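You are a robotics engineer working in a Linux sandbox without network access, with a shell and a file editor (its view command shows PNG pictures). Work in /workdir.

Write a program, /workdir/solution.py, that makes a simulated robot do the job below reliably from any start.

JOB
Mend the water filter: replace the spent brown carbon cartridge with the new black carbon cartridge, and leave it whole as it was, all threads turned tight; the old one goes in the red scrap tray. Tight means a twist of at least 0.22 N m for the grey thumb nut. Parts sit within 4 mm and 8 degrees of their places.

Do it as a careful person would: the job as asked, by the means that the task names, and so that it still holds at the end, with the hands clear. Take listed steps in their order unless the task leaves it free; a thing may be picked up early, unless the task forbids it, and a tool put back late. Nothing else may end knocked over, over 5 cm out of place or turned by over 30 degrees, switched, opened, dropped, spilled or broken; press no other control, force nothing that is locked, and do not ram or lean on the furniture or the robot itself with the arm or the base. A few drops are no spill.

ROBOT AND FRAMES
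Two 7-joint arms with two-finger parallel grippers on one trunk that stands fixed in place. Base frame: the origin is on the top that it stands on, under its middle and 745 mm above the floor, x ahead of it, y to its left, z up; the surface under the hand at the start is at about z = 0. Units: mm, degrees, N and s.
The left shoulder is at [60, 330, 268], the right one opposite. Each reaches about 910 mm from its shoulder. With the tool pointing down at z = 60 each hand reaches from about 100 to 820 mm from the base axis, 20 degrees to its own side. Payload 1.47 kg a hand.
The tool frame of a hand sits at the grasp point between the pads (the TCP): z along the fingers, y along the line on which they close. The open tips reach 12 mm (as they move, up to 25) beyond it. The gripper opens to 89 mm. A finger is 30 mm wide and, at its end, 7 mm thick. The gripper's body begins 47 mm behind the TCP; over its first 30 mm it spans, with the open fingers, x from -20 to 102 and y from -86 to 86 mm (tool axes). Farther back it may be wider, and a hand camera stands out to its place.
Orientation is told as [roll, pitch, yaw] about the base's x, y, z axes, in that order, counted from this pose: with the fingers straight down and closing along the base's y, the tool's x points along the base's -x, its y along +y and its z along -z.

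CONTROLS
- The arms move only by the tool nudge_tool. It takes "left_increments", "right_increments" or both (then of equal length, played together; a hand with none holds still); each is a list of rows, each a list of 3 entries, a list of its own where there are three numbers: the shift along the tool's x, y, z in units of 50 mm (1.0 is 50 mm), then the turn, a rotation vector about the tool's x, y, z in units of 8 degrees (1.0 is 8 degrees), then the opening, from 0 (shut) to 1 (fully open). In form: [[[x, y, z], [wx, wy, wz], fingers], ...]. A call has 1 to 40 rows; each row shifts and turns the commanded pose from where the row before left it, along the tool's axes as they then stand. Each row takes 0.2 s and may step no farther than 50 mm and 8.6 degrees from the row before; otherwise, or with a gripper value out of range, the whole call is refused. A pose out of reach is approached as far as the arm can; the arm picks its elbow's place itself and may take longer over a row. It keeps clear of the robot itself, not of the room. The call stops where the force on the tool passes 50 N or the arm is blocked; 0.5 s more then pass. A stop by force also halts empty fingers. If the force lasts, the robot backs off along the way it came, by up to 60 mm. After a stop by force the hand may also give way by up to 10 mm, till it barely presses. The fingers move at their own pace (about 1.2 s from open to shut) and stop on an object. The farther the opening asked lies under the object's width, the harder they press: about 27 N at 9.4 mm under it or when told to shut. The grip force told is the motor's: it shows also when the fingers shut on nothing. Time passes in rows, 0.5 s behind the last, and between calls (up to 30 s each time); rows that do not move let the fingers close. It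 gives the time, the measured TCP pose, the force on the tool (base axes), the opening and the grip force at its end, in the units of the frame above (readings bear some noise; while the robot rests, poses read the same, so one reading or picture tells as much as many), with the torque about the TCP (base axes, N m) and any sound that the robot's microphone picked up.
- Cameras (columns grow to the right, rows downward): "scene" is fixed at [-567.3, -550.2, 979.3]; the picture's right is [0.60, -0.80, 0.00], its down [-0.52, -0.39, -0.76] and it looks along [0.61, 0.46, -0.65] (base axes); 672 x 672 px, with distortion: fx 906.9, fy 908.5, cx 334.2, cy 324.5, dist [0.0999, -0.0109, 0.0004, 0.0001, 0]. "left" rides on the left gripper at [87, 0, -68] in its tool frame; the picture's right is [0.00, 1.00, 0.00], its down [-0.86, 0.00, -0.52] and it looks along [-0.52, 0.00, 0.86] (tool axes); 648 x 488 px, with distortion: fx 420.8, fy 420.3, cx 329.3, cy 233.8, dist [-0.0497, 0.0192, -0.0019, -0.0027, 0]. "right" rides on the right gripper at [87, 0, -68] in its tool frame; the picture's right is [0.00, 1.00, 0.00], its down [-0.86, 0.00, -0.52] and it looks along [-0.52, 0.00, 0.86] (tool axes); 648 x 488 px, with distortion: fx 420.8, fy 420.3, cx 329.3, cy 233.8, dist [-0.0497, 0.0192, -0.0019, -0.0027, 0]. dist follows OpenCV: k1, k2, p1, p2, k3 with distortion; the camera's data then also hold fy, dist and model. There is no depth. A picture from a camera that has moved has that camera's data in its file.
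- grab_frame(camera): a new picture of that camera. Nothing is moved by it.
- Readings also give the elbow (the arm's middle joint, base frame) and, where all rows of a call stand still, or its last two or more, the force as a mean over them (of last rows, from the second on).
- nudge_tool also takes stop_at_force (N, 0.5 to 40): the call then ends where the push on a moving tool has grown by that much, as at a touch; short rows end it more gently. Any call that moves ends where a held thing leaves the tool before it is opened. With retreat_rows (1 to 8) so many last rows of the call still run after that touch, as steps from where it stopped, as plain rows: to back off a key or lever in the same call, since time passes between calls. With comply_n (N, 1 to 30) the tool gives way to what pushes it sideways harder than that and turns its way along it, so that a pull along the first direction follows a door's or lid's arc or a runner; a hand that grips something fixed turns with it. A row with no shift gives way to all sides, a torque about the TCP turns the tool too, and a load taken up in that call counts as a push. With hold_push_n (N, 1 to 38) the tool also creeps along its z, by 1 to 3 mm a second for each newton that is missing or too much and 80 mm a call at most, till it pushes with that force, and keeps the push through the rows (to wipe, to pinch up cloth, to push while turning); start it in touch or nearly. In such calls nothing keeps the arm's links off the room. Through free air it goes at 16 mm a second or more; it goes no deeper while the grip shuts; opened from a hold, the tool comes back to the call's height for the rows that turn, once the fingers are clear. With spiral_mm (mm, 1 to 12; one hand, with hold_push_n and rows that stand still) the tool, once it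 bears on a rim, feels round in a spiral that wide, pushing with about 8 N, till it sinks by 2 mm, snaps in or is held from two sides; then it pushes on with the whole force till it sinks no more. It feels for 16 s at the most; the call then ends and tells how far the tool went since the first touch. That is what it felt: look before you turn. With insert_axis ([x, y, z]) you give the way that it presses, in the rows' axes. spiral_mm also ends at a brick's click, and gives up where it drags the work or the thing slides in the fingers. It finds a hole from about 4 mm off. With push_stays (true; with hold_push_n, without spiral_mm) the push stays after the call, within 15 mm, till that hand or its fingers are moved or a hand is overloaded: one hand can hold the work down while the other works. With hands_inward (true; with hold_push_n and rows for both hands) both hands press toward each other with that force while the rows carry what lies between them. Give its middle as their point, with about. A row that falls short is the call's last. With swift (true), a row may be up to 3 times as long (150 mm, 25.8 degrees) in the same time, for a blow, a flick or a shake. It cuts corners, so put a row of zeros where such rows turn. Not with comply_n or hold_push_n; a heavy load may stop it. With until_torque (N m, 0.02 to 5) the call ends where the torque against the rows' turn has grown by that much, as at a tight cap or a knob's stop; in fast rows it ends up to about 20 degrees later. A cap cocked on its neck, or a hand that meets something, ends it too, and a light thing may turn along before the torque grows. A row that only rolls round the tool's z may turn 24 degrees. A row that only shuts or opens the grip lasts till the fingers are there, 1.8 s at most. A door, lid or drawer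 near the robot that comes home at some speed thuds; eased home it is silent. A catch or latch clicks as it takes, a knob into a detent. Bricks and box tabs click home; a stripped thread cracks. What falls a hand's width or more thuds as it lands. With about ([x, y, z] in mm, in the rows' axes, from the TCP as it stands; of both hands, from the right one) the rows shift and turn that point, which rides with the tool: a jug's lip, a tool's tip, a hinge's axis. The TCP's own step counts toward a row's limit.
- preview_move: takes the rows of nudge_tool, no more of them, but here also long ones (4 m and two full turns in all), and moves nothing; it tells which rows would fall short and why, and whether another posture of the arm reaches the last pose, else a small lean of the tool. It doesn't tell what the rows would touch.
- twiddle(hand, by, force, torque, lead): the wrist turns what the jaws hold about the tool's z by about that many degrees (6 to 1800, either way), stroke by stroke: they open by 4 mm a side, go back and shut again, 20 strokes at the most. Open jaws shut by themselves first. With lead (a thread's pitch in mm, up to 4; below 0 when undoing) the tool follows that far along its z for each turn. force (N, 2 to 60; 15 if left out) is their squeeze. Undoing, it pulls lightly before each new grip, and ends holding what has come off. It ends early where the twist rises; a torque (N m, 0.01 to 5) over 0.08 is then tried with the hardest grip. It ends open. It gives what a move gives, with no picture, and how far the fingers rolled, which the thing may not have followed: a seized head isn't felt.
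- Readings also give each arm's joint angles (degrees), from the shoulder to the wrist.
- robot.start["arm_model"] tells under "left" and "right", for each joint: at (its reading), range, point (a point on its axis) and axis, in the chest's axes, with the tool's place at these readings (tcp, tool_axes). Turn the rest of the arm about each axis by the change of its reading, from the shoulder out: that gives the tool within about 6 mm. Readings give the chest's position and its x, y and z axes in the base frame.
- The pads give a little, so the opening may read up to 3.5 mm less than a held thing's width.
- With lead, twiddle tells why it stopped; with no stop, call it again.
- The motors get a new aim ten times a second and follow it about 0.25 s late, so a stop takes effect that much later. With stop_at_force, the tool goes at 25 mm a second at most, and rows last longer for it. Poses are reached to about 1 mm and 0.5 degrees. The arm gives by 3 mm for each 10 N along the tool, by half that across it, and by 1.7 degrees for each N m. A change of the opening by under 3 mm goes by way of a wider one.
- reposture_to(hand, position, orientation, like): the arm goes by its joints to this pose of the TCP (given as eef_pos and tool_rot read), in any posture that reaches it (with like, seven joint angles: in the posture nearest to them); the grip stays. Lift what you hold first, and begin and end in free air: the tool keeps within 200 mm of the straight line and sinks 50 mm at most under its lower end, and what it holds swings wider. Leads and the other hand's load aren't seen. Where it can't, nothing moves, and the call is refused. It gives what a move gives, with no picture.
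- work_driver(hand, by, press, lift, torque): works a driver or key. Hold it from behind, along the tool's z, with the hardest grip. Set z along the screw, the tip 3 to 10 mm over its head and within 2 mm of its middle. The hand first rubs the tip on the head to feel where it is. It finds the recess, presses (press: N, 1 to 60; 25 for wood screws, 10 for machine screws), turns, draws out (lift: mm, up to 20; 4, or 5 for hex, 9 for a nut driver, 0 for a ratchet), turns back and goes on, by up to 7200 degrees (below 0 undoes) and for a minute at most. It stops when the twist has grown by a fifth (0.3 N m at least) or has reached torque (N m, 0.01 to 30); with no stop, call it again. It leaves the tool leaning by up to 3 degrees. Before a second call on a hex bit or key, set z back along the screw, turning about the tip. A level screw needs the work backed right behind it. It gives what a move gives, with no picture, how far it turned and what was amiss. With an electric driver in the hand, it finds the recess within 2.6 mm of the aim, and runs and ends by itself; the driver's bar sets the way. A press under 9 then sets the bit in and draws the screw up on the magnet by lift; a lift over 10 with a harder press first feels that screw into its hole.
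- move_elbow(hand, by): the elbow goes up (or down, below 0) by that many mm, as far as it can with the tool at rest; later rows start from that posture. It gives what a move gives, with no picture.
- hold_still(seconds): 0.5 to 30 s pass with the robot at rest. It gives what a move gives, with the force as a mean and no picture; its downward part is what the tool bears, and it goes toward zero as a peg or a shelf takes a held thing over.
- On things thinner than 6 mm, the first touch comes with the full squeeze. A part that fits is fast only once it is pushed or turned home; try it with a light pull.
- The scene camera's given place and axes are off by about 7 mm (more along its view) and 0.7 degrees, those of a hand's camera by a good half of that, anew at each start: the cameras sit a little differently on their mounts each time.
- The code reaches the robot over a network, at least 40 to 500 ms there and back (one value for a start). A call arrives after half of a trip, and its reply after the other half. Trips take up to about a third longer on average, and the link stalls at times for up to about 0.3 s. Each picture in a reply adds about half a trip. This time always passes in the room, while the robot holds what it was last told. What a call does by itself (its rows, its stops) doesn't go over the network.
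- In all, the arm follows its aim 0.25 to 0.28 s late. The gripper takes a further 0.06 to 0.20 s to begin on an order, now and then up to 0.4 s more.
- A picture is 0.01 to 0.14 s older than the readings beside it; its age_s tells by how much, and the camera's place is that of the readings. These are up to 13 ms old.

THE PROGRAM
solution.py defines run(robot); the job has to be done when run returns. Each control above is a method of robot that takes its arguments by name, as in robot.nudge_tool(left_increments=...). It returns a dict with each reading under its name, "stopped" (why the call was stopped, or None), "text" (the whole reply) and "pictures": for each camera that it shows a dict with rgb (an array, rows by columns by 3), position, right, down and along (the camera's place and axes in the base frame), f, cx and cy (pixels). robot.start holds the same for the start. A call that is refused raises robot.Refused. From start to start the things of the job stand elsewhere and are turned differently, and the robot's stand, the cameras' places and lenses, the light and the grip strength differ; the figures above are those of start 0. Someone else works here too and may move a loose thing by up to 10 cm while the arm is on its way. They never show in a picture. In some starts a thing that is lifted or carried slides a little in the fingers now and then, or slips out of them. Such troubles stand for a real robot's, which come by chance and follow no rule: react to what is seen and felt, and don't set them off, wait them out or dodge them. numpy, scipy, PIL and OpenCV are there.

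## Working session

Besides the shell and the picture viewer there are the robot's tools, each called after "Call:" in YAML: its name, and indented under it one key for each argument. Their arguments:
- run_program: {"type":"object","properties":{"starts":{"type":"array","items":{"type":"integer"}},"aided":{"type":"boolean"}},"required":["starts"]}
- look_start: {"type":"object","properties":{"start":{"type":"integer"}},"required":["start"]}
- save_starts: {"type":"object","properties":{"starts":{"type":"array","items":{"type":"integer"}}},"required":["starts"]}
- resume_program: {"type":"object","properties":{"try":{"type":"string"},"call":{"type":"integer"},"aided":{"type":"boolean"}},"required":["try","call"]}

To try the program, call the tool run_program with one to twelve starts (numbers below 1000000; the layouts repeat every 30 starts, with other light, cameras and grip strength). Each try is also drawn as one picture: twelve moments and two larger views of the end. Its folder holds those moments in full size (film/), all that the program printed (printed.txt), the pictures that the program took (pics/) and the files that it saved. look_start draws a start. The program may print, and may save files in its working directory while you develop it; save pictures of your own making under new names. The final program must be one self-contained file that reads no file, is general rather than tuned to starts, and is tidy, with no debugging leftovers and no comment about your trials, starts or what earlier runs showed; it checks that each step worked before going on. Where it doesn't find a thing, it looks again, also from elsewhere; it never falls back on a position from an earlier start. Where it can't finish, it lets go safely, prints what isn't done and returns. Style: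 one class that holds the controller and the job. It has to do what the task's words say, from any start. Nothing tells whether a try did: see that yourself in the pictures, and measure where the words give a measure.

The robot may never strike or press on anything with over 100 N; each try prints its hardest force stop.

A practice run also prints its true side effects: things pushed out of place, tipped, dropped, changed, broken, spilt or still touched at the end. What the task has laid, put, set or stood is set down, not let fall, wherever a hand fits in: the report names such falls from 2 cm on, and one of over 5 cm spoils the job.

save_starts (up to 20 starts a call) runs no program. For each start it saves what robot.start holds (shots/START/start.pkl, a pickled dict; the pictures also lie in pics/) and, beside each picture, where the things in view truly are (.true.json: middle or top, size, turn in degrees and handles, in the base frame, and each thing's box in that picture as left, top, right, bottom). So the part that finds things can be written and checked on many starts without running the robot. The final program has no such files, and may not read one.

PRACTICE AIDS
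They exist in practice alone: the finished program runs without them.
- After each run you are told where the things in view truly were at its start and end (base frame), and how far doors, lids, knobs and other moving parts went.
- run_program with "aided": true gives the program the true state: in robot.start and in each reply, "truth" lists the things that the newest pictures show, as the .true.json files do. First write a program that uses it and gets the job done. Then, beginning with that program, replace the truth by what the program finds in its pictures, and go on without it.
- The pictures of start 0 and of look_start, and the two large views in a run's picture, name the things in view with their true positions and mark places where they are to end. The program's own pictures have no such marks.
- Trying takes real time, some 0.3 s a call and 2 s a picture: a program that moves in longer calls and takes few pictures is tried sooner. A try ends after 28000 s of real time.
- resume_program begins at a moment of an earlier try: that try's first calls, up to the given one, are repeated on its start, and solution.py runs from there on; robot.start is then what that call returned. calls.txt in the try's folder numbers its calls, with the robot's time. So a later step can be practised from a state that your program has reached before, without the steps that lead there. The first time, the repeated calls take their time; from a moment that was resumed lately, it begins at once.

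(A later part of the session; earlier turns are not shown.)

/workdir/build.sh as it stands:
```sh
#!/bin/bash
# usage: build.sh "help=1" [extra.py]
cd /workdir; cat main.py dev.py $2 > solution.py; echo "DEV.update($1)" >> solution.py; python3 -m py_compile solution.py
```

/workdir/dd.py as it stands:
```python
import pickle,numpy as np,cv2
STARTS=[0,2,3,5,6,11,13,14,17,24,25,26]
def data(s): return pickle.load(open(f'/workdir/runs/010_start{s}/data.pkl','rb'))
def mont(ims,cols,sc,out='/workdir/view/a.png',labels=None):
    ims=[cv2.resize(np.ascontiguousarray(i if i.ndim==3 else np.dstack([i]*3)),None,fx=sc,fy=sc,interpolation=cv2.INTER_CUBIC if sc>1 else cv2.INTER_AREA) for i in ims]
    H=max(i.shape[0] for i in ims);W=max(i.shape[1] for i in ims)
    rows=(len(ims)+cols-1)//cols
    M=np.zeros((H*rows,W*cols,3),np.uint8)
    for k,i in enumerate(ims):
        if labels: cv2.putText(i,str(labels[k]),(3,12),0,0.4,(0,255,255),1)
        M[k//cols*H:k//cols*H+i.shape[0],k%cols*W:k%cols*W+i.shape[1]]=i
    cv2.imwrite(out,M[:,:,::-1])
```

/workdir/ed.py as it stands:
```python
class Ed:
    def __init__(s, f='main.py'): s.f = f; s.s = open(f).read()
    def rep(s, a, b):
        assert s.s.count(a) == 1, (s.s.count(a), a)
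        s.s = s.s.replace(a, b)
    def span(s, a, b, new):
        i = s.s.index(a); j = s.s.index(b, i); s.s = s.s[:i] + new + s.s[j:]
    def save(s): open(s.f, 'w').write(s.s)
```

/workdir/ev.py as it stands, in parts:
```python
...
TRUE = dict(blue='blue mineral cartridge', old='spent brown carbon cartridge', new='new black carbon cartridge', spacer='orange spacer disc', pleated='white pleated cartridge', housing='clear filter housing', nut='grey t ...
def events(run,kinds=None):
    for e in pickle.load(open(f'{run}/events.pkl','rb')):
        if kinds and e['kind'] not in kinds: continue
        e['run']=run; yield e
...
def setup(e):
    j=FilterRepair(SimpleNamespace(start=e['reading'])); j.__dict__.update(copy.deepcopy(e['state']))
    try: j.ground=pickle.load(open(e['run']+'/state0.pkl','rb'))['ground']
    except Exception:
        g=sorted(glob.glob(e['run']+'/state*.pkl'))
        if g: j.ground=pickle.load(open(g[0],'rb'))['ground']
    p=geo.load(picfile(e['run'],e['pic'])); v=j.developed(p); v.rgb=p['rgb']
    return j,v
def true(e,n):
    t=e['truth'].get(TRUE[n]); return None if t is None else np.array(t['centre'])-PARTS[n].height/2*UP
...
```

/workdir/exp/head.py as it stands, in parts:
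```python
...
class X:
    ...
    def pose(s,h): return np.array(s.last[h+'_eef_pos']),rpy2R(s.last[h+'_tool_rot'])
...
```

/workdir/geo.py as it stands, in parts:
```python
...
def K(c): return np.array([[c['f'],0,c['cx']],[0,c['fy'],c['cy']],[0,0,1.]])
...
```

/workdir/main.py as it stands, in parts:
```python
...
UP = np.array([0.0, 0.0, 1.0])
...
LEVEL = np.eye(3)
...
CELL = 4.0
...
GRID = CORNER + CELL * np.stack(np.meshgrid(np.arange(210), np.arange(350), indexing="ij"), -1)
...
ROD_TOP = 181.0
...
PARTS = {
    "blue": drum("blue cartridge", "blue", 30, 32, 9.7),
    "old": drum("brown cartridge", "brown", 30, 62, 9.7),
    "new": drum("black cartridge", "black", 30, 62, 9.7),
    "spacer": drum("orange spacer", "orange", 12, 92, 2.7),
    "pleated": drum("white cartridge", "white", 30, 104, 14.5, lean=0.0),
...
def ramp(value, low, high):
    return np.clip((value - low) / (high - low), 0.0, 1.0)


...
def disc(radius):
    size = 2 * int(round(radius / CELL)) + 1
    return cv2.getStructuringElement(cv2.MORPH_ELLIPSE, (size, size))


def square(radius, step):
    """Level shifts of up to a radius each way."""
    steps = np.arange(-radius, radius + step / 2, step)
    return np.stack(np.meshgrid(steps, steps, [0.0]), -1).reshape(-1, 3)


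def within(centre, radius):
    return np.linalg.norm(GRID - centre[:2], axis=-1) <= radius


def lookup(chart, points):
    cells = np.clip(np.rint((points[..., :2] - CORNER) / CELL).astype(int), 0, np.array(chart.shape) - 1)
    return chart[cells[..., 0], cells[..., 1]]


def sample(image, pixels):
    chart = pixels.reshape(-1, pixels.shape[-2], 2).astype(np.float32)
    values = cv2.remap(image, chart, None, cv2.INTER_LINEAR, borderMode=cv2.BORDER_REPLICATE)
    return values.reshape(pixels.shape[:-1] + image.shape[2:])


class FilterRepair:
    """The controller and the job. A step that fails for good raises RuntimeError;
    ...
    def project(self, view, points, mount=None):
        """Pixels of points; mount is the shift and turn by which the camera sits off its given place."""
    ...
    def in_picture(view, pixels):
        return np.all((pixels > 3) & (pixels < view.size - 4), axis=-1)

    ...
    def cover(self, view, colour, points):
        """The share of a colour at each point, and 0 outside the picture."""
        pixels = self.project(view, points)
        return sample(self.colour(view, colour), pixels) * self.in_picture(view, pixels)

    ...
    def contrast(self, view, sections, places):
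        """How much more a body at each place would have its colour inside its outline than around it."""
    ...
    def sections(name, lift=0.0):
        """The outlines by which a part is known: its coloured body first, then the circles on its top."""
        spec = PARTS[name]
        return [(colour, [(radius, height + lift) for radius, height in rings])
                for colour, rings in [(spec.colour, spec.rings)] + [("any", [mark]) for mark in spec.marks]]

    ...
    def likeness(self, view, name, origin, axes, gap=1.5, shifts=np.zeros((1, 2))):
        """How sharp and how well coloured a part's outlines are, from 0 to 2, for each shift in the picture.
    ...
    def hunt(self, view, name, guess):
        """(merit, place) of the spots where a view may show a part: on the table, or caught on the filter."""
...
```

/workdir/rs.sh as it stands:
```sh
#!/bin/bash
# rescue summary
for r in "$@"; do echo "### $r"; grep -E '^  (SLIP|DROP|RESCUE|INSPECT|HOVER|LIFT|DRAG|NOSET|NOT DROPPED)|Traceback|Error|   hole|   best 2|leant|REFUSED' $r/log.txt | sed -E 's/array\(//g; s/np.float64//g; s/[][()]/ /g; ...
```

View /workdir/t.png

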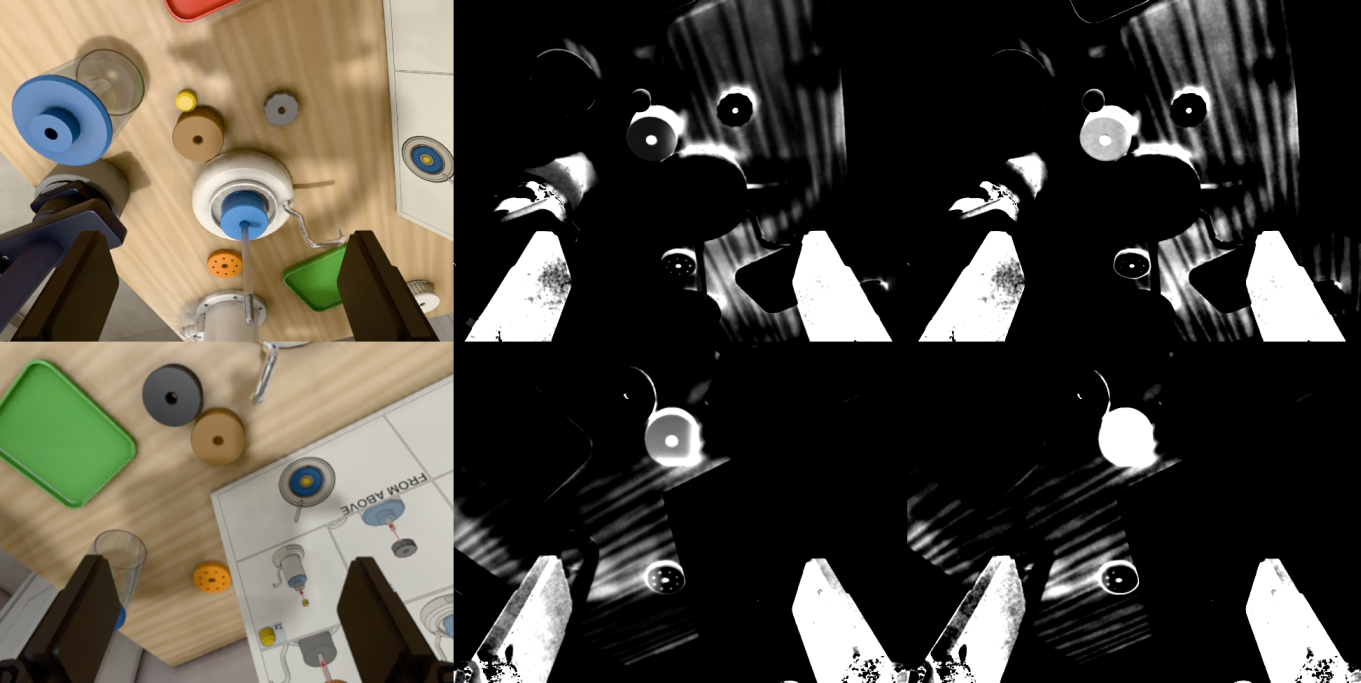

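```bash
cd /workdir && python3 - <<'E'
from ed import Ed
e = Ed()
e.rep("""            plain = sat[(warm > 0.5) & (sat > 0.26) & (sat < 0.6) & (value > 0.15)]
            wood = float(np.median(plain)) if plain.size else 0.38
""", """            plain = (warm > 0.5) & (sat > 0.26) & (sat < 0.6) & (value > 0.15)
            wood, light = (np.median(sat[plain]), np.median(value[plain])) if plain.any() else (0.38, 0.65)
            richer = sat - wood - 0.1 * ramp(value, light, 0.6 * light)
""")
e.rep('''warm * ramp(sat, wood + 0.05, wood + 0.3) * ramp(value, 0.7, 0.45),''', '''warm * ramp(richer, 0.03, 0.16) * ramp(sat * value, 0.56, 0.42),''')
e.rep('''    @staticmethod
    def colour(view, name):''', '''    def in_sight(self, view, pixels):
        """Which pixels lie in the picture but not in its lower corners, where the open fingers show."""
        slant = (pixels - view.centre) / view.focal
        return self.in_picture(view, pixels) & ((np.abs(slant[..., 0]) < 0.32) | (slant[..., 1] < 0.15))

    @staticmethod
    def colour(view, name):''')
e.rep("""            slant = (pixels - view.centre) / view.focal
            seen = self.in_picture(view, pixels) & ((np.abs(slant[..., 0]) < 0.32) | (slant[..., 1] < 0.15))
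""", """            seen = self.in_sight(view, pixels)
""")
e.rep('''from 0 to 2, for each shift in the picture.
        The picture's lower corners show the fingers, and do not count."""''', '''from 0 to 2, for each shift in the picture."""''')
e.rep("        cover = self.cover(view, spec.colour, level)\n", "        cover = self.cover(view, spec.colour, level) * self.in_sight(view, self.project(view, level))\n")
e.save()
E
cat > t4.py <<'E'
from ev import *
import glob,time
np.set_printoptions(suppress=True,precision=0)
for run in sys.argv[1:]:
    for e in events(run,['glimpse']):
        n=e['name']; j,v=setup(e); t=e['truth'].get(TRUE[n]); t0=time.time()
        f=sorted(j.hunt(v,n,np.r_[j.pose[:2],0]),key=lambda f:-f[0])
        tc=None if t is None else np.array(t['centre'])
        print(run[5:],e['pic'],n,tc,t and t['tilt'],'|',' '.join('%.2f%s%s'%(m,'*' if tc is not None and np.linalg.norm((p-tc)[:2])<(55 if n=='housing' else 15) else '', '@%d'%p[2] if p[2] else '') for m,p in f[:5]),'%.0fs'%(time.time()-t0))
E
(python3 t4.py runs/028_start{2,5,0,1,3,6} > o1.txt &  python3 t4.py runs/028_start{7,9,10,11,4} > o2.txt; wait); cat o1.txt o2.txt
```

```text
028_start2 217 old [170.  19.  15.] 0 | 1.41* 0.82 0.79 0.76@62 0.76@32 5s
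028_start2 221 old [170.  19.  15.] 0 | 1.54* 0.88 0.74 0.72 0.61 4s
028_start2 226 old [170.  19.  15.] 0 | 0.83 0.60 0.59 0.57 0.55 3s
028_start2 230 old [170.  19.  15.] 0 | 1.62* 1.03@62 0.77 0.70@32 0.68 4s
028_start2 234 old [170.  19.  15.] 0 | 1.44* 0.89 0.76 0.75 0.63@62 4s
028_start5 151 housing [175.  18. 135.] 16 | 1.72*@76 0.98*@134 0.94*@76 0.88*@32 0.76@32 5s
028_start5 155 housing [175.  18. 135.] 16 | 1.65*@76 1.09 1.03 1.00*@32 0.97*@134 5s
028_start5 176 housing [175.  18. 135.] 16 | 1.00 1s
028_start5 180 housing [175.  18. 135.] 16 | 1.24*@76 1.24*@32 1.14*@134 1.05 1.03* 4s
028_start5 193 housing [175.  18. 135.] 16 | 1.82*@76 1.51*@32 1.50*@134 1.14*@32 1.12 5s
028_start0 59 cap [184.  84.   8.] 0 | 1.68* 1.63* 0.80@170 0.71@170 0.62 3s
028_start0 145 nut [263.  49.   7.] 0 | 1.70 1.56* 0.99@32 0.88 0.85@156 6s
028_start0 401 nut [248.  42.   7.] 0 | 1.23 1.20@32 1.09* 1.03 1.02 7s
028_start0 507 cap [-1639.  -932.  -734.] 90 | 0.84 0.76 0.66 0.66 0.63 2s
028_start0 511 cap [-1639.  -932.  -734.] 90 |  0s
028_start0 516 cap [-1639.  -932.  -734.] 90 | 0.84 0.72 0.69 1s
028_start0 520 cap [-1639.  -932.  -734.] 90 | 0.71 0.70 0.66 0.64 0.64 2s
028_start0 524 cap [-1639.  -932.  -734.] 90 | 0.67 0.57 0.53 0.50 0.45 2s
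028_start1 251 new [ 357. -137.   28.] 90 | 0.97@32 0.79@62 0.75 0.74 0.73 5s
028_start1 255 new [ 357. -137.   28.] 90 | 1.45* 0.95* 0.70 0.56 0.42 3s
028_start1 281 new [171.  93.  28.] 90 | 1.57* 0.93@62 0.77@32 0.76@62 0.68@32 5s
028_start1 310 new [ 71. 184.  15.] 180 | 1.67* 0.67 0.59 0.42 2s
028_start1 414 housing [ 73. -98.  62.] 0 | 1.89* 0.89 0.88@134 2s
028_start3 250 new [  89. -229.   21.] 165 | 0.87 0.87@62 0.85 0.84 0.73@62 5s
028_start3 254 new [  89. -229.   21.] 165 | 1.16* 0.99 0.93@32 0.90 0.84@62 5s
028_start3 267 new [  89. -229.   21.] 165 | 1.56* 0.85 0.78 0.72 0.66 3s
028_start3 291 new [  56. -202.   15.] 180 | 1.73* 0.60 0.57 0.41 0.40 3s
028_start6 61 cap [281.  -6.   8.] 0 | 1.66* 1.65* 0.88 0.71@32 0.70 3s
028_start6 164 nut [184.  -4.   7.] 0 | 1.59* 1.32 1.22 1.14@32 1.04@32 6s
028_start6 407 nut [183.  -7.   7.] 180 | 1.46 1.07@32 1.05 0.81@156 0.80@156 6s
028_start6 427 nut [183.  -7.   7.] 180 | 1.31* 1.20 1.18@32 1.14 0.96@156 7s
028_start6 463 nut [139. 151.  19.] 90 | 1.20* 0.76 0.76 0.74@32 0.71 5s
028_start6 491 nut [ 72. 136.   7.] 0 | 1.76* 1.04 0.97@32 0.84 0.81 6s
028_start7 141 housing [321.  22.  38.] 90 | 0.96@32 0.89@76 1s
028_start7 145 housing [321.  22.  38.] 90 | 1.52* 1.07@32 1.05@76 0.78@134 0.73 4s
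028_start7 170 housing [ 430. -332.   37.] 90 | 1.22* 1s
028_start9 247 old [269. -65.  15.] 180 | 1.41* 0.79 0.70 0.67 0.50 3s
028_start9 305 new [161. -72.  15.] 180 | 1.59* 0.83@62 0.78@32 0.77 0.73@32 5s
028_start10 193 spacer [165. -81.   6.] 0 | 1.34* 0.86@92 0.86@92 0.74@32 0.69@32 3s
028_start10 206 spacer [165. -81.   6.] 0 | 1.75* 0.47 1s
028_start10 233 spacer [ 71. 151.   6.] 0 | 1.64* 0.96@92 0.85@32 0.59@92 0.59 3s
028_start10 344 spacer [ 228. -256.   14.] 17 | 1.51* 0.71 0.64 0.35 2s
028_start10 371 spacer [ 248. -312.    6.] 0 | 1.64* 0.65 0.41 1s
028_start10 566 cap [230. 191.   8.] 0 | 1.84* 0.69 0.64 0.61 0.58 2s
028_start10 594 cap [264. 121.   8.] 0 | 1.74* 0.74 0.65@32 0.61 0.60 3s
028_start11 171 pleated [126. -24.  15.] 0 | 1.53* 0.92@32 0.86@32 0.84@104 0.78 5s
028_start11 183 pleated [126. -24.  15.] 0 | 1.74* 0.86@32 0.83@32 0.81 0.80@104 5s
028_start11 211 pleated [ 424. -344.   15.] 0 | 1.53* 0.90 0.71 0.52 0.35 4s
028_start11 263 spacer [ 245. -370.   18.] 17 | 1.40* 0.66 1s
028_start11 289 spacer [ 344. -409.    6.] 0 | 1.45* 0.73 1s
028_start11 433 pleated [140.  69.  15.] 0 | 1.72* 0.86@32 0.85@32 0.81 0.75@104 6s
028_start4 145 housing [  70. -108.   62.] 0 | 1.95* 0.96* 0.88 0.84 3s
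028_start4 368 housing [125. -84.  53.] 116 | 1.56* 1.16*@32 1.13*@76 0.92@134 0.70 3s
028_start4 392 housing [112. -69.  59.] 144 | 1.22* 1s
028_start4 409 housing [ 110. -109.   62.] 180 | 1.35* 1s
028_start4 425 housing [ 110. -109.   62.] 180 | 1.21* 1s
028_start4 441 housing [ 110. -109.   62.] 180 | 1.23* 1s
028_start4 457 housing [ 110. -109.   62.] 180 | 1.17* 1s
028_start4 473 housing [ 110. -109.   62.] 180 | 1.19* 1s
028_start4 489 housing [ 110. -109.   62.] 180 | 1.11* 1s
028_start4 505 housing [ 110. -109.   62.] 180 | 1.24* 1s
028_start4 521 housing [ 110. -109.   62.] 180 | 1.24* 1s
```

```bash
cd /workdir && W=330 ./rs.sh runs/028_start{0,6} ; cat > t5.py <<'E'
from ev import *
np.set_printoptions(suppress=True,precision=0)
ims=[]
for run,pic in [('runs/028_start0',145),('runs/028_start0',401),('runs/028_start6',164),('runs/028_start6',407)]:
    e=[e for e in events(run,['glimpse']) if e['pic']==pic][0]
    n=e['name']; j,v=setup(e)
    f=sorted(j.hunt(v,n,np.r_[j.pose[:2],0]),key=lambda f:-f[0])[:3]
    im=v.rgb.copy()
    for m,p in f:
        u=j.project(v,p+7*UP).round().astype(int); cv2.circle(im,tuple(map(int,u)),30,(255,0,255),1); cv2.putText(im,'%.2f'%m,(int(u[0])+25,int(u[1])-20),0,.5,(255,0,0),2)
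    ims.append(im)
cv2.imwrite('t.png',np.vstack([np.hstack(ims[:2]),np.hstack(ims[2:])])[...,::-1])
E
python3 t5.py
```

```text
### runs/028_start0
 DROP cap 152 118 40 
SLIP cap 152 118 68 78 0 | best 2 1.80 184, 85, 5 , -0.02,-0.05,-1 | hole 1.33| INSPECT cap 184 85 0 183.8, 84.8, 8 ,0,0 true 184.0,84.0,8.0 0 -107.0
DROP nut 198 6 190 
SLIP nut 198 6 220 131 -0 | best 2 0.84 150,-66, 16 , -0.03, 0.99,-0.16 | INSPECT nut 149 -92 0 None true 263.0,49.0,7.0 0 -29.0| best 2 1.21 264, 50, 7 , 0.05, 0.05,-1 | hole 4.67| INSPECT nut 264 49 0 263.7, 50, 7 ,0,0 true 263.0,49.0,7.0 0 -29.0
DROP nut 264 25 123 
SLIP nut 264 25 150 30 0 | best 2 0.81 75,-16, 21 , -0.25, 0.93,-0.28 | INSPECT nut 98 -40 0 None true 248.0,42.0,7.0 0 -44.0| best 2 1.34 248, 42, 7 , 0.03, 0.02,-1 | hole 4.67| INSPECT nut 248 43 0 248.1, 42.4, 7 ,0,0 true 248.0,42.0,7.0 0 -44.0
DROP cap 148 1 201 
SLIP cap 148 1 229 75 -0 |

### runs/028_start6
 DROP cap 280 -8 40 
SLIP cap 280 -7 69 66 -0 | best 2 1.58 282, -6, 5 , -0.02,-0.02,-1 | hole 1.81| INSPECT cap 283 -5 0 281.5, -5.9, 8 ,0,0 true 281.0,-6.0,8.0 0 -97.0
DROP nut 185 3 45 
SLIP nut 185 3 75 93 0 | best 2 1.38 184, -3, 7 , 0.01, 0.04,-1 | hole 4.64| INSPECT nut 184 -4 0 184.3, -3.5, 7 ,0,0 true 184.0,-4.0,7.0 0 -61.0
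DROP nut 213 -72 193 
SLIP nut 213 -72 220 66 -0 | best 2 0.48 228,-173, 17 , -0.31, 0.92,-0.23 | INSPECT nut 204 -238 0 None true 183.0,-7.0,7.0 180 144.0| best 2 0.56 270,-251, 16 , -0.1,-0.87,-0.49 | INSPECT nut 294 -249 0 None true 183.0,-7.0,7.0 180 144.0| best 2 0.90 261,-179, 18 , 0.83, 0.54,-0.12 | INSPECT nut 197 -165 0 None true 183.0,-7.0,
RESCUE nut call 443| HOVER 337 180 -1 30 120 40 -31 -31 | LIFT True 38, 39, -40.0 , 74, 35.0 , 74, 40.0 | best 2 1.25 139,151, 19 , 0.04,-1 ,-0.03 | INSPECT nut 139 150 0 139.1,150.8, 19 ,88,92 true 139.0,151.0,19.0 90 -179.0| HOVER 0 None 
RESCUE nut call 471| HOVER 131 139 153 35 92 -10 14 14 | LIFT True 38, 17, -65.0 , 32, -10.0 , 32, -5.0 | HOVER 9 83 132 27 159 -65 5 5 | best 2 1.42 71,136, 6 , 0.02,-0.03, 1 | hole 4.64| INSPECT nut 72 136 0 71.4,136.4, 7 ,0,0 true 72.0,136.0,7.0 0 -36.0|
```

View /workdir/t.png

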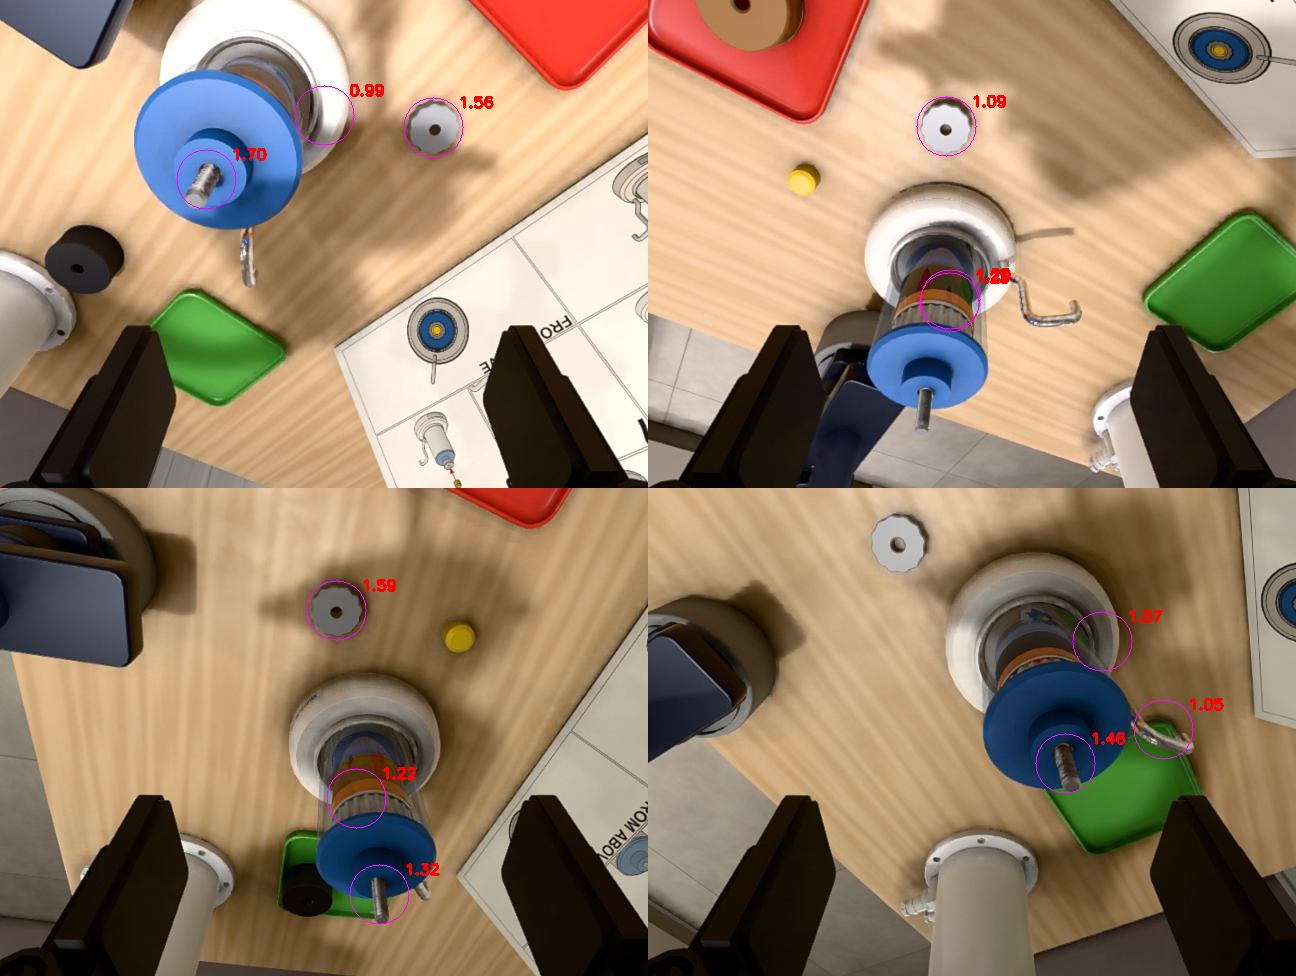

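```bash
cd /workdir && python3 - <<'E'
from ed import Ed
e = Ed()
e.rep("""        cover = self.cover(view, spec.colour, level) * self.in_sight(view, self.project(view, level))
""", """        cover = self.cover(view, spec.colour, level) * self.unhidden(view, level)
""")
e.rep('''    def glimpses(self''', '''    def unhidden(self, view, points):
        """Which points the camera sees past the fingers and past the things that stand on the table."""
        relief = self.relief()
        chart = cv2.dilate(relief * (relief > self.ground), disc(4))
        rays = (view.place - points) / (view.place - points)[..., 2:]
        passed = (points + climb * rays for climb in np.arange(0.0, ROD_TOP, 8.0))
        clear = np.all([lookup(chart, point) < point[..., 2] for point in passed], axis=0)
        return clear & self.in_sight(view, self.project(view, points))

    def glimpses(self''')
e.save()
E
(python3 t4.py runs/028_start{2,5,0,1,3,6} > o1.txt &  python3 t4.py runs/028_start{7,9,10,11} runs/02[23]_start* > o2.txt; wait); cat o1.txt o2.txt | cut -c5- | tr -s ' ' | sed 's/\. / /g' | cut -c1-70 | grep -v '1639' | paste - - | column -t -s$'\t'
```

```text
bash: column: command not found
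```

```bash
cd /workdir && cat o1.txt o2.txt | tr -s ' ' | sed 's/\. / /g; s/_start/_/' | cut -c1-66 | grep -v '1639' | awk -F'|' '{split($2,a," "); if (a[1] !~ /\*/ || a[1]+0 < 1.15 || (a[2] !~ /\*/ && a[2]+0>1.05)) print; else n++} END {print n, "fine"}'
```

```text
028_2 226 old [170 19 15.] 0 | 0.83 0.60 0.60 0.58 0.55 4s
028_5 155 housing [175 18 135.] 16 | 1.64*@76 1.09 1.03 1.00@32 0.
028_5 176 housing [175 18 135.] 16 | 1.00 1s
028_0 401 nut [248 42 7.] 0 | 1.14@32 1.09* 0.98@32 0.83 0.69 7s
028_1 251 new [ 357 -137 28.] 90 | 0.90@32 0.85@62 0.83 0.75 0.74 
028_3 250 new [ 89 -229 21.] 165 | 0.89 0.87@62 0.81@32 0.79@32 0.
028_6 407 nut [183 -7 7.] 180 | 0.89 0.86@32 0.82@32 0.81@156 0.80
028_6 427 nut [183 -7 7.] 180 | 1.31* 1.18 0.96@156 0.93@156 0.85@
028_7 141 housing [321 22 38.] 90 | 0.96@32 0.89@76 2s
028_7 145 housing [321 22 38.] 90 | 1.52* 1.07@32 1.05@76 0.78@134
36 fine
```

```bash
cd /workdir && cat > t6.py <<'E'
from ev import *
ims=[]
for run,pic in [('runs/028_start6',407),('runs/028_start0',401),('runs/028_start1',251),('runs/028_start3',250)]:
    e=[e for e in events(run,['glimpse']) if e['pic']==pic][0]
    n=e['name']; j,v=setup(e); spec=PARTS[n]; t=np.array(e['truth'][TRUE[n]]['centre'])
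    level = np.dstack([GRID, np.full(GRID.shape[:2], (spec.middle + spec.radius) / 2)])
    cover = j.cover(v, spec.colour, level) * j.unhidden(v, level)
    solid = cv2.morphologyEx(np.uint8(j.relief() > 14), cv2.MORPH_OPEN, disc(32))
    p = (solid==0)*np.subtract(*(cv2.GaussianBlur(cover, (0, 0), k * spec.radius / CELL) for k in (0.45, 1.2)))
    print(n, 'cover',lookup(cover,t),'patch',p[within(t,15)].max(),'max',p.max(),'solid',lookup(solid,t), 'pix', j.project(v,t).round(), [round(float(sample(c,j.project(v,t+(9,0,7))[None,None])[0,0]),2) for c in v.hsv])
    im=v.rgb.copy(); u=j.project(v,t).round().astype(int); cv2.circle(im,tuple(map(int,u)),40,(255,0,255),1)
    ims.append(np.hstack([im,np.dstack([np.uint8(255*j.colour(v,spec.colour))]*3)]))
cv2.imwrite('t.png',cv2.resize(np.vstack([np.hstack(ims[:2]),np.hstack(ims[2:])])[...,::-1],None,fx=.55,fy=.55,interpolation=cv2.INTER_AREA))
E
python3 t6.py
```

```text
nut cover 1.0 patch 0.3764271 max 0.5734167 solid 0 pix [251.  56.] [19.1, 0.02, 0.75]
nut cover 0.0 patch 0.3558898 max 0.45034826 solid 0 pix [298. 127.] [268.06, 0.03, 0.93]
new cover 0.0 patch -0.00039428845 max 0.28939426 solid 0 pix [402. -79.] [35.3, 0.55, 0.5]
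new cover 1.0 patch 0.5659934 max 0.5751782 solid 0 pix [ 44. 289.] [16.21, 0.16, 0.16]
```

View /workdir/t.png

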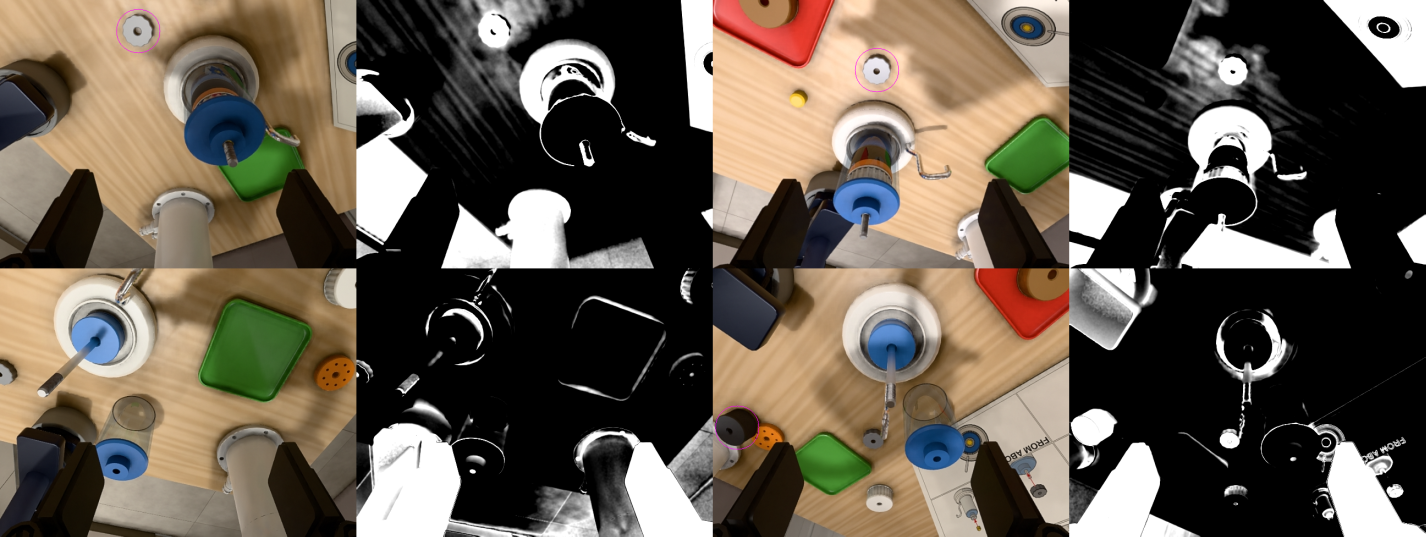

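```bash
cd /workdir && cat > t7.py <<'E'
from ev import *
np.set_printoptions(suppress=True,precision=0)
e=[e for e in events('runs/028_start6',['glimpse']) if e['pic']==407][0]
j,v=setup(e); print([(round(m,2),p) for m,p in j.hunt(v,'nut',np.r_[j.pose[:2],0])][:8])
E
python3 t7.py | sed 's/array//g; s/np.float64//g'; ls runs/028_start5/*.pkl runs/028_start8/*.pkl runs/028_start4/slip*.pkl | tr '\n' ' '; grep -n 'def recover' -A4 dev.py | head -0; ./build.sh "state='/workdir/runs/028_start5/slip146.pkl', call=146, until=3"; grep -B3 -A3 SLIP runs/028_start5/log.txt | cut -c1-80
```

```text
[((0.48), ([-63., -75.,   0.])), ((0.73), ([ 377., -252.,    0.])), ((0.89), ([ -25., -331.,    0.])), ((0.49), ([ -61., -264.,    0.])), ((0.79), ([183.,  -7.,   0.])), ((0.65), ([ 394., -116.,    0.])), ((0.73), ([ 377., -251.,    0.])), ((0.46), ([ -62., -281.,    0.]))]
runs/028_start4/slip140.pkl runs/028_start4/slip359.pkl runs/028_start5/events.pkl runs/028_start5/slip146.pkl runs/028_start5/state0.pkl runs/028_start5/state1.pkl runs/028_start5/state2.pkl runs/028_start8/events.pkl runs/028_start8/rescue154.pkl runs/028_start8/rescue172.pkl runs/028_start8/rescue190.pkl runs/028_start8/rescue209.pkl runs/028_start8/rescue225.pkl runs/028_start8/rescue242.pkl runs/028_start8/rescue259.pkl runs/028_start8/rescue278.pkl runs/028_start8/rescue297.pkl runs/028_start8/slip141.pkl runs/028_start8/state0.pkl runs/028_start8/state1.pkl runs/028_start8/state2.pkl 145 t=251/408 nudge right_i=5 p[198.9, -37.5, 329.0] r[0, 0, -116] F[-0.2, -0.7,
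  DROP housing [199. -37. 193.]
146 t=253/409 nudge right_i=1 p[199.8, -37.9, 329.1] r[0, 0, -116] F[-1.0, 0.4, 
  SLIP housing [199. -38. 329.  64.  -0.]
147 t=254/410 nudge right_i=1 p[199.8, -37.9, 329.0] r[0, 0, -116] F[0.1, 0.0, 0
149 t=257/412 nudge right_i=6 p[198.5, -34.9, 250.2] r[0, 0, -145] F[-0.2, -0.2,
150 t=258/413 nudge right_i=1 p[198.5, -34.9, 250.3] r[0, 0, -145] F[0.1, -0.4, 
```

```bash
cd /workdir && cat > t8.py <<'E'
from ev import *
import glob
def variant(a,b):
    class New(FilterRepair):
        @staticmethod
        def colour(view, name):
            if name!='grey' : return FilterRepair.colour(view,name)
            if (a,b) not in view.colours:
                hue, sat, value = view.hsv
                warm = ramp(hue, 12, 18) * ramp(hue, 44, 38)
                plain = (warm > 0.5) & (sat > 0.26) & (sat < 0.6) & (value > 0.15)
                wood = float(np.median(sat[plain]))
                view.colours[a,b] = (ramp(sat, a * wood, b * wood) * ramp(value, 0.08, 0.16)).astype(np.float32)
            return view.colours[a,b]
    return New
V=[variant(*x) for x in [(.95,.6),(.85,.5),(.75,.45),(.95,.3),(.8,.25)]]
C=[];L=[];K=[]
for run in sorted(glob.glob('runs/02[1238]_start*')+glob.glob('runs/019_start*')):
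    try: es=[e for e in events(run,['part','close','glimpse']) if e['name']=='nut' and TRUE['nut'] in e['truth']]
    except Exception: continue
    for e in es:
        if 'nut' in e['state']['stack']: continue
        tilt=e['truth'][TRUE['nut']]['tilt']
        if 5<tilt<175: continue
        j,v=setup(e); t=true(e,'nut')
        if not j.in_sight(v,j.project(v,t)) or np.linalg.norm(v.place-t)>450: continue
        c=[];l=[]
        for cls in V:
            j.__class__=cls
            near=t+square(2,1.0)
            c.append(j.contrast(v,j.sections('nut')[:1],near).max())
            l.append(j.likeness(v,'nut',t,LEVEL,1.5,square(4,1.0)[:,:2]).max())
        C.append(c);L.append(l);K.append((run[5:],e['pic'],e['kind']))
C=np.array(C);L=np.array(L); np.set_printoptions(precision=2,suppress=True)
print(len(C)); print('contrast',np.percentile(C,[0,5,20,50],axis=0)); print('like',np.percentile(L,[0,5,20,50],axis=0))
for k in np.argsort(L[:,0])[:8]: print(K[k],L[k])
E
python3 t8.py
```

```text
62
contrast [[-0.01 -0.01 -0.   -0.01 -0.  ]
 [ 0.5   0.7   0.69  0.64  0.64]
 [ 0.78  0.81  0.8   0.77  0.78]
 [ 0.89  0.89  0.88  0.85  0.82]]
like [[0.16 0.16 0.16 0.16 0.16]
 [1.1  1.19 1.25 1.15 1.18]
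 [1.28 1.31 1.31 1.26 1.26]
 [1.34 1.36 1.37 1.31 1.32]]
('028_start0', 149, 'close') [0.16 0.16 0.16 0.16 0.16]
('028_start6', 423, 'close') [0.46 0.46 0.46 0.46 0.46]
('019_start54', 346, 'part') [1.08 1.18 1.25 1.2  1.26]
('019_start61', 348, 'part') [1.1  1.22 1.28 1.14 1.22]
('019_start48', 379, 'part') [1.12 1.25 1.33 1.22 1.3 ]
('028_start6', 431, 'close') [1.13 1.19 1.21 1.11 1.14]
('028_start6', 407, 'glimpse') [1.2  1.32 1.39 1.26 1.32]
('019_start53', 342, 'part') [1.21 1.27 1.3  1.21 1.27]
```

Call:
resume_program:
  try: "028_start5"
  call: 146
  aided: true

```text
start 5: the program ran to its end; ended at 356 s after 60 calls; force stops 0; side effects: none; picture: runs/029_start5/film.png
truly, at the start (base frame, mm): water filter base middle [170.0, 11.0, 91.0], turned -157.0 degrees; blue mineral cartridge middle [166.0, 22.0, 47.0], turned -157.0 degrees; new black carbon cartridge middle [283.0, -292.0, 19.0], turned -30.0 degrees; orange spacer disc middle [166.0, 22.0, 98.0], turned -157.0 degrees; white pleated cartridge middle [166.0, 22.0, 119.0], turned -157.0 degrees; clear filter housing middle [166.0, 22.0, 94.0], turned -157.0 degrees; grey thumb nut middle [166.0, 22.0, 163.0], turned -157.0 degrees; yellow end cap middle [166.0, 22.0, 180.0], turned -157.0 degrees; spent brown carbon cartridge middle [166.0, 22.0, 77.0], turned -157.0 degrees; purifier scrap top [274.0, 239.0, 4.0], turned -101.0 degrees; water filter leaflet middle [495.0, 50.0, 133.0], turned -90.0 degrees; red scrap tray middle [274.0, 239.0, 6.0], turned -101.0 degrees; green tray middle [252.0, -262.0, 6.0], turned -88.0 degrees
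truly, at the end (base frame, mm): water filter base middle [170.0, 11.0, 91.0], turned -157.0 degrees; blue mineral cartridge middle [165.0, 22.0, 47.0], turned -157.0 degrees; new black carbon cartridge middle [283.0, -292.0, 19.0], turned -30.0 degrees; orange spacer disc middle [165.0, 22.0, 98.0], turned -161.0 degrees; white pleated cartridge middle [166.0, 22.0, 119.0], turned -157.0 degrees; clear filter housing middle [231.0, -105.0, 62.0], turned -83.0 degrees; grey thumb nut middle [87.0, 137.0, 7.0], turned 122.0 degrees; yellow end cap middle [249.0, 120.0, 8.0], turned -162.0 degrees; spent brown carbon cartridge middle [165.0, 22.0, 77.0], turned -159.0 degrees; purifier scrap top [274.0, 239.0, 4.0], turned -101.0 degrees; green tray middle [252.0, -262.0, 6.0], turned -88.0 degrees; water filter leaflet middle [495.0, 50.0, 133.0], turned -90.0 degrees; red scrap tray middle [274.0, 239.0, 6.0], turned -101.0 degrees
Stopped: dev stop. Not done: take off the housing; take off the white cartridge; take off the orange spacer; put the brown cartridge in the red tray; fit the black cartridge; fit the orange spacer; fit the white cartridge; fit the housing; fit the thumb nut; fit the end cap.
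```

```bash
cd /workdir && ./rs.sh runs/029_start5; python3 - <<'E'
from ed import Ed
e = Ed()
e.rep("ramp(sat, 0.95 * wood, 0.6 * wood) * ramp(value, 0.08, 0.16)", "ramp(sat, 0.8 * wood, 0.47 * wood) * ramp(value, 0.08, 0.16)")
e.rep("if likeness < 1.15:", "if likeness < 1.12:")
e.save()
E
./build.sh "times=2, names=['housing'], first=[0], until=3, seed=1" drop.py
```

```text
### runs/029_start5
 SLIP housing 199 -38 329 64 -0 | best 2 1.88 fl76 174, 18,135 , 0.26,-0.09, 0.96 | INSPECT housing 186 14 76 174.4, 18.3,134.8 ,16,-19 true 175.0,18.0,135.0 16 -143.0| HOVER 0 None 
RESCUE housing call 159| HOVER 3360 182 16 167 -19 10 25 25 | LIFT True 74, 1, -5.0 , 2, 0.0 , 2, -10.0 | best 2 1.87 328, 39, 61 , 0.02,0 ,1 | INSPECT housing 329 40 0 328.3, 39.6, 62 ,0,0 true 329.0,40.0,62.0 0 -81.0|
```

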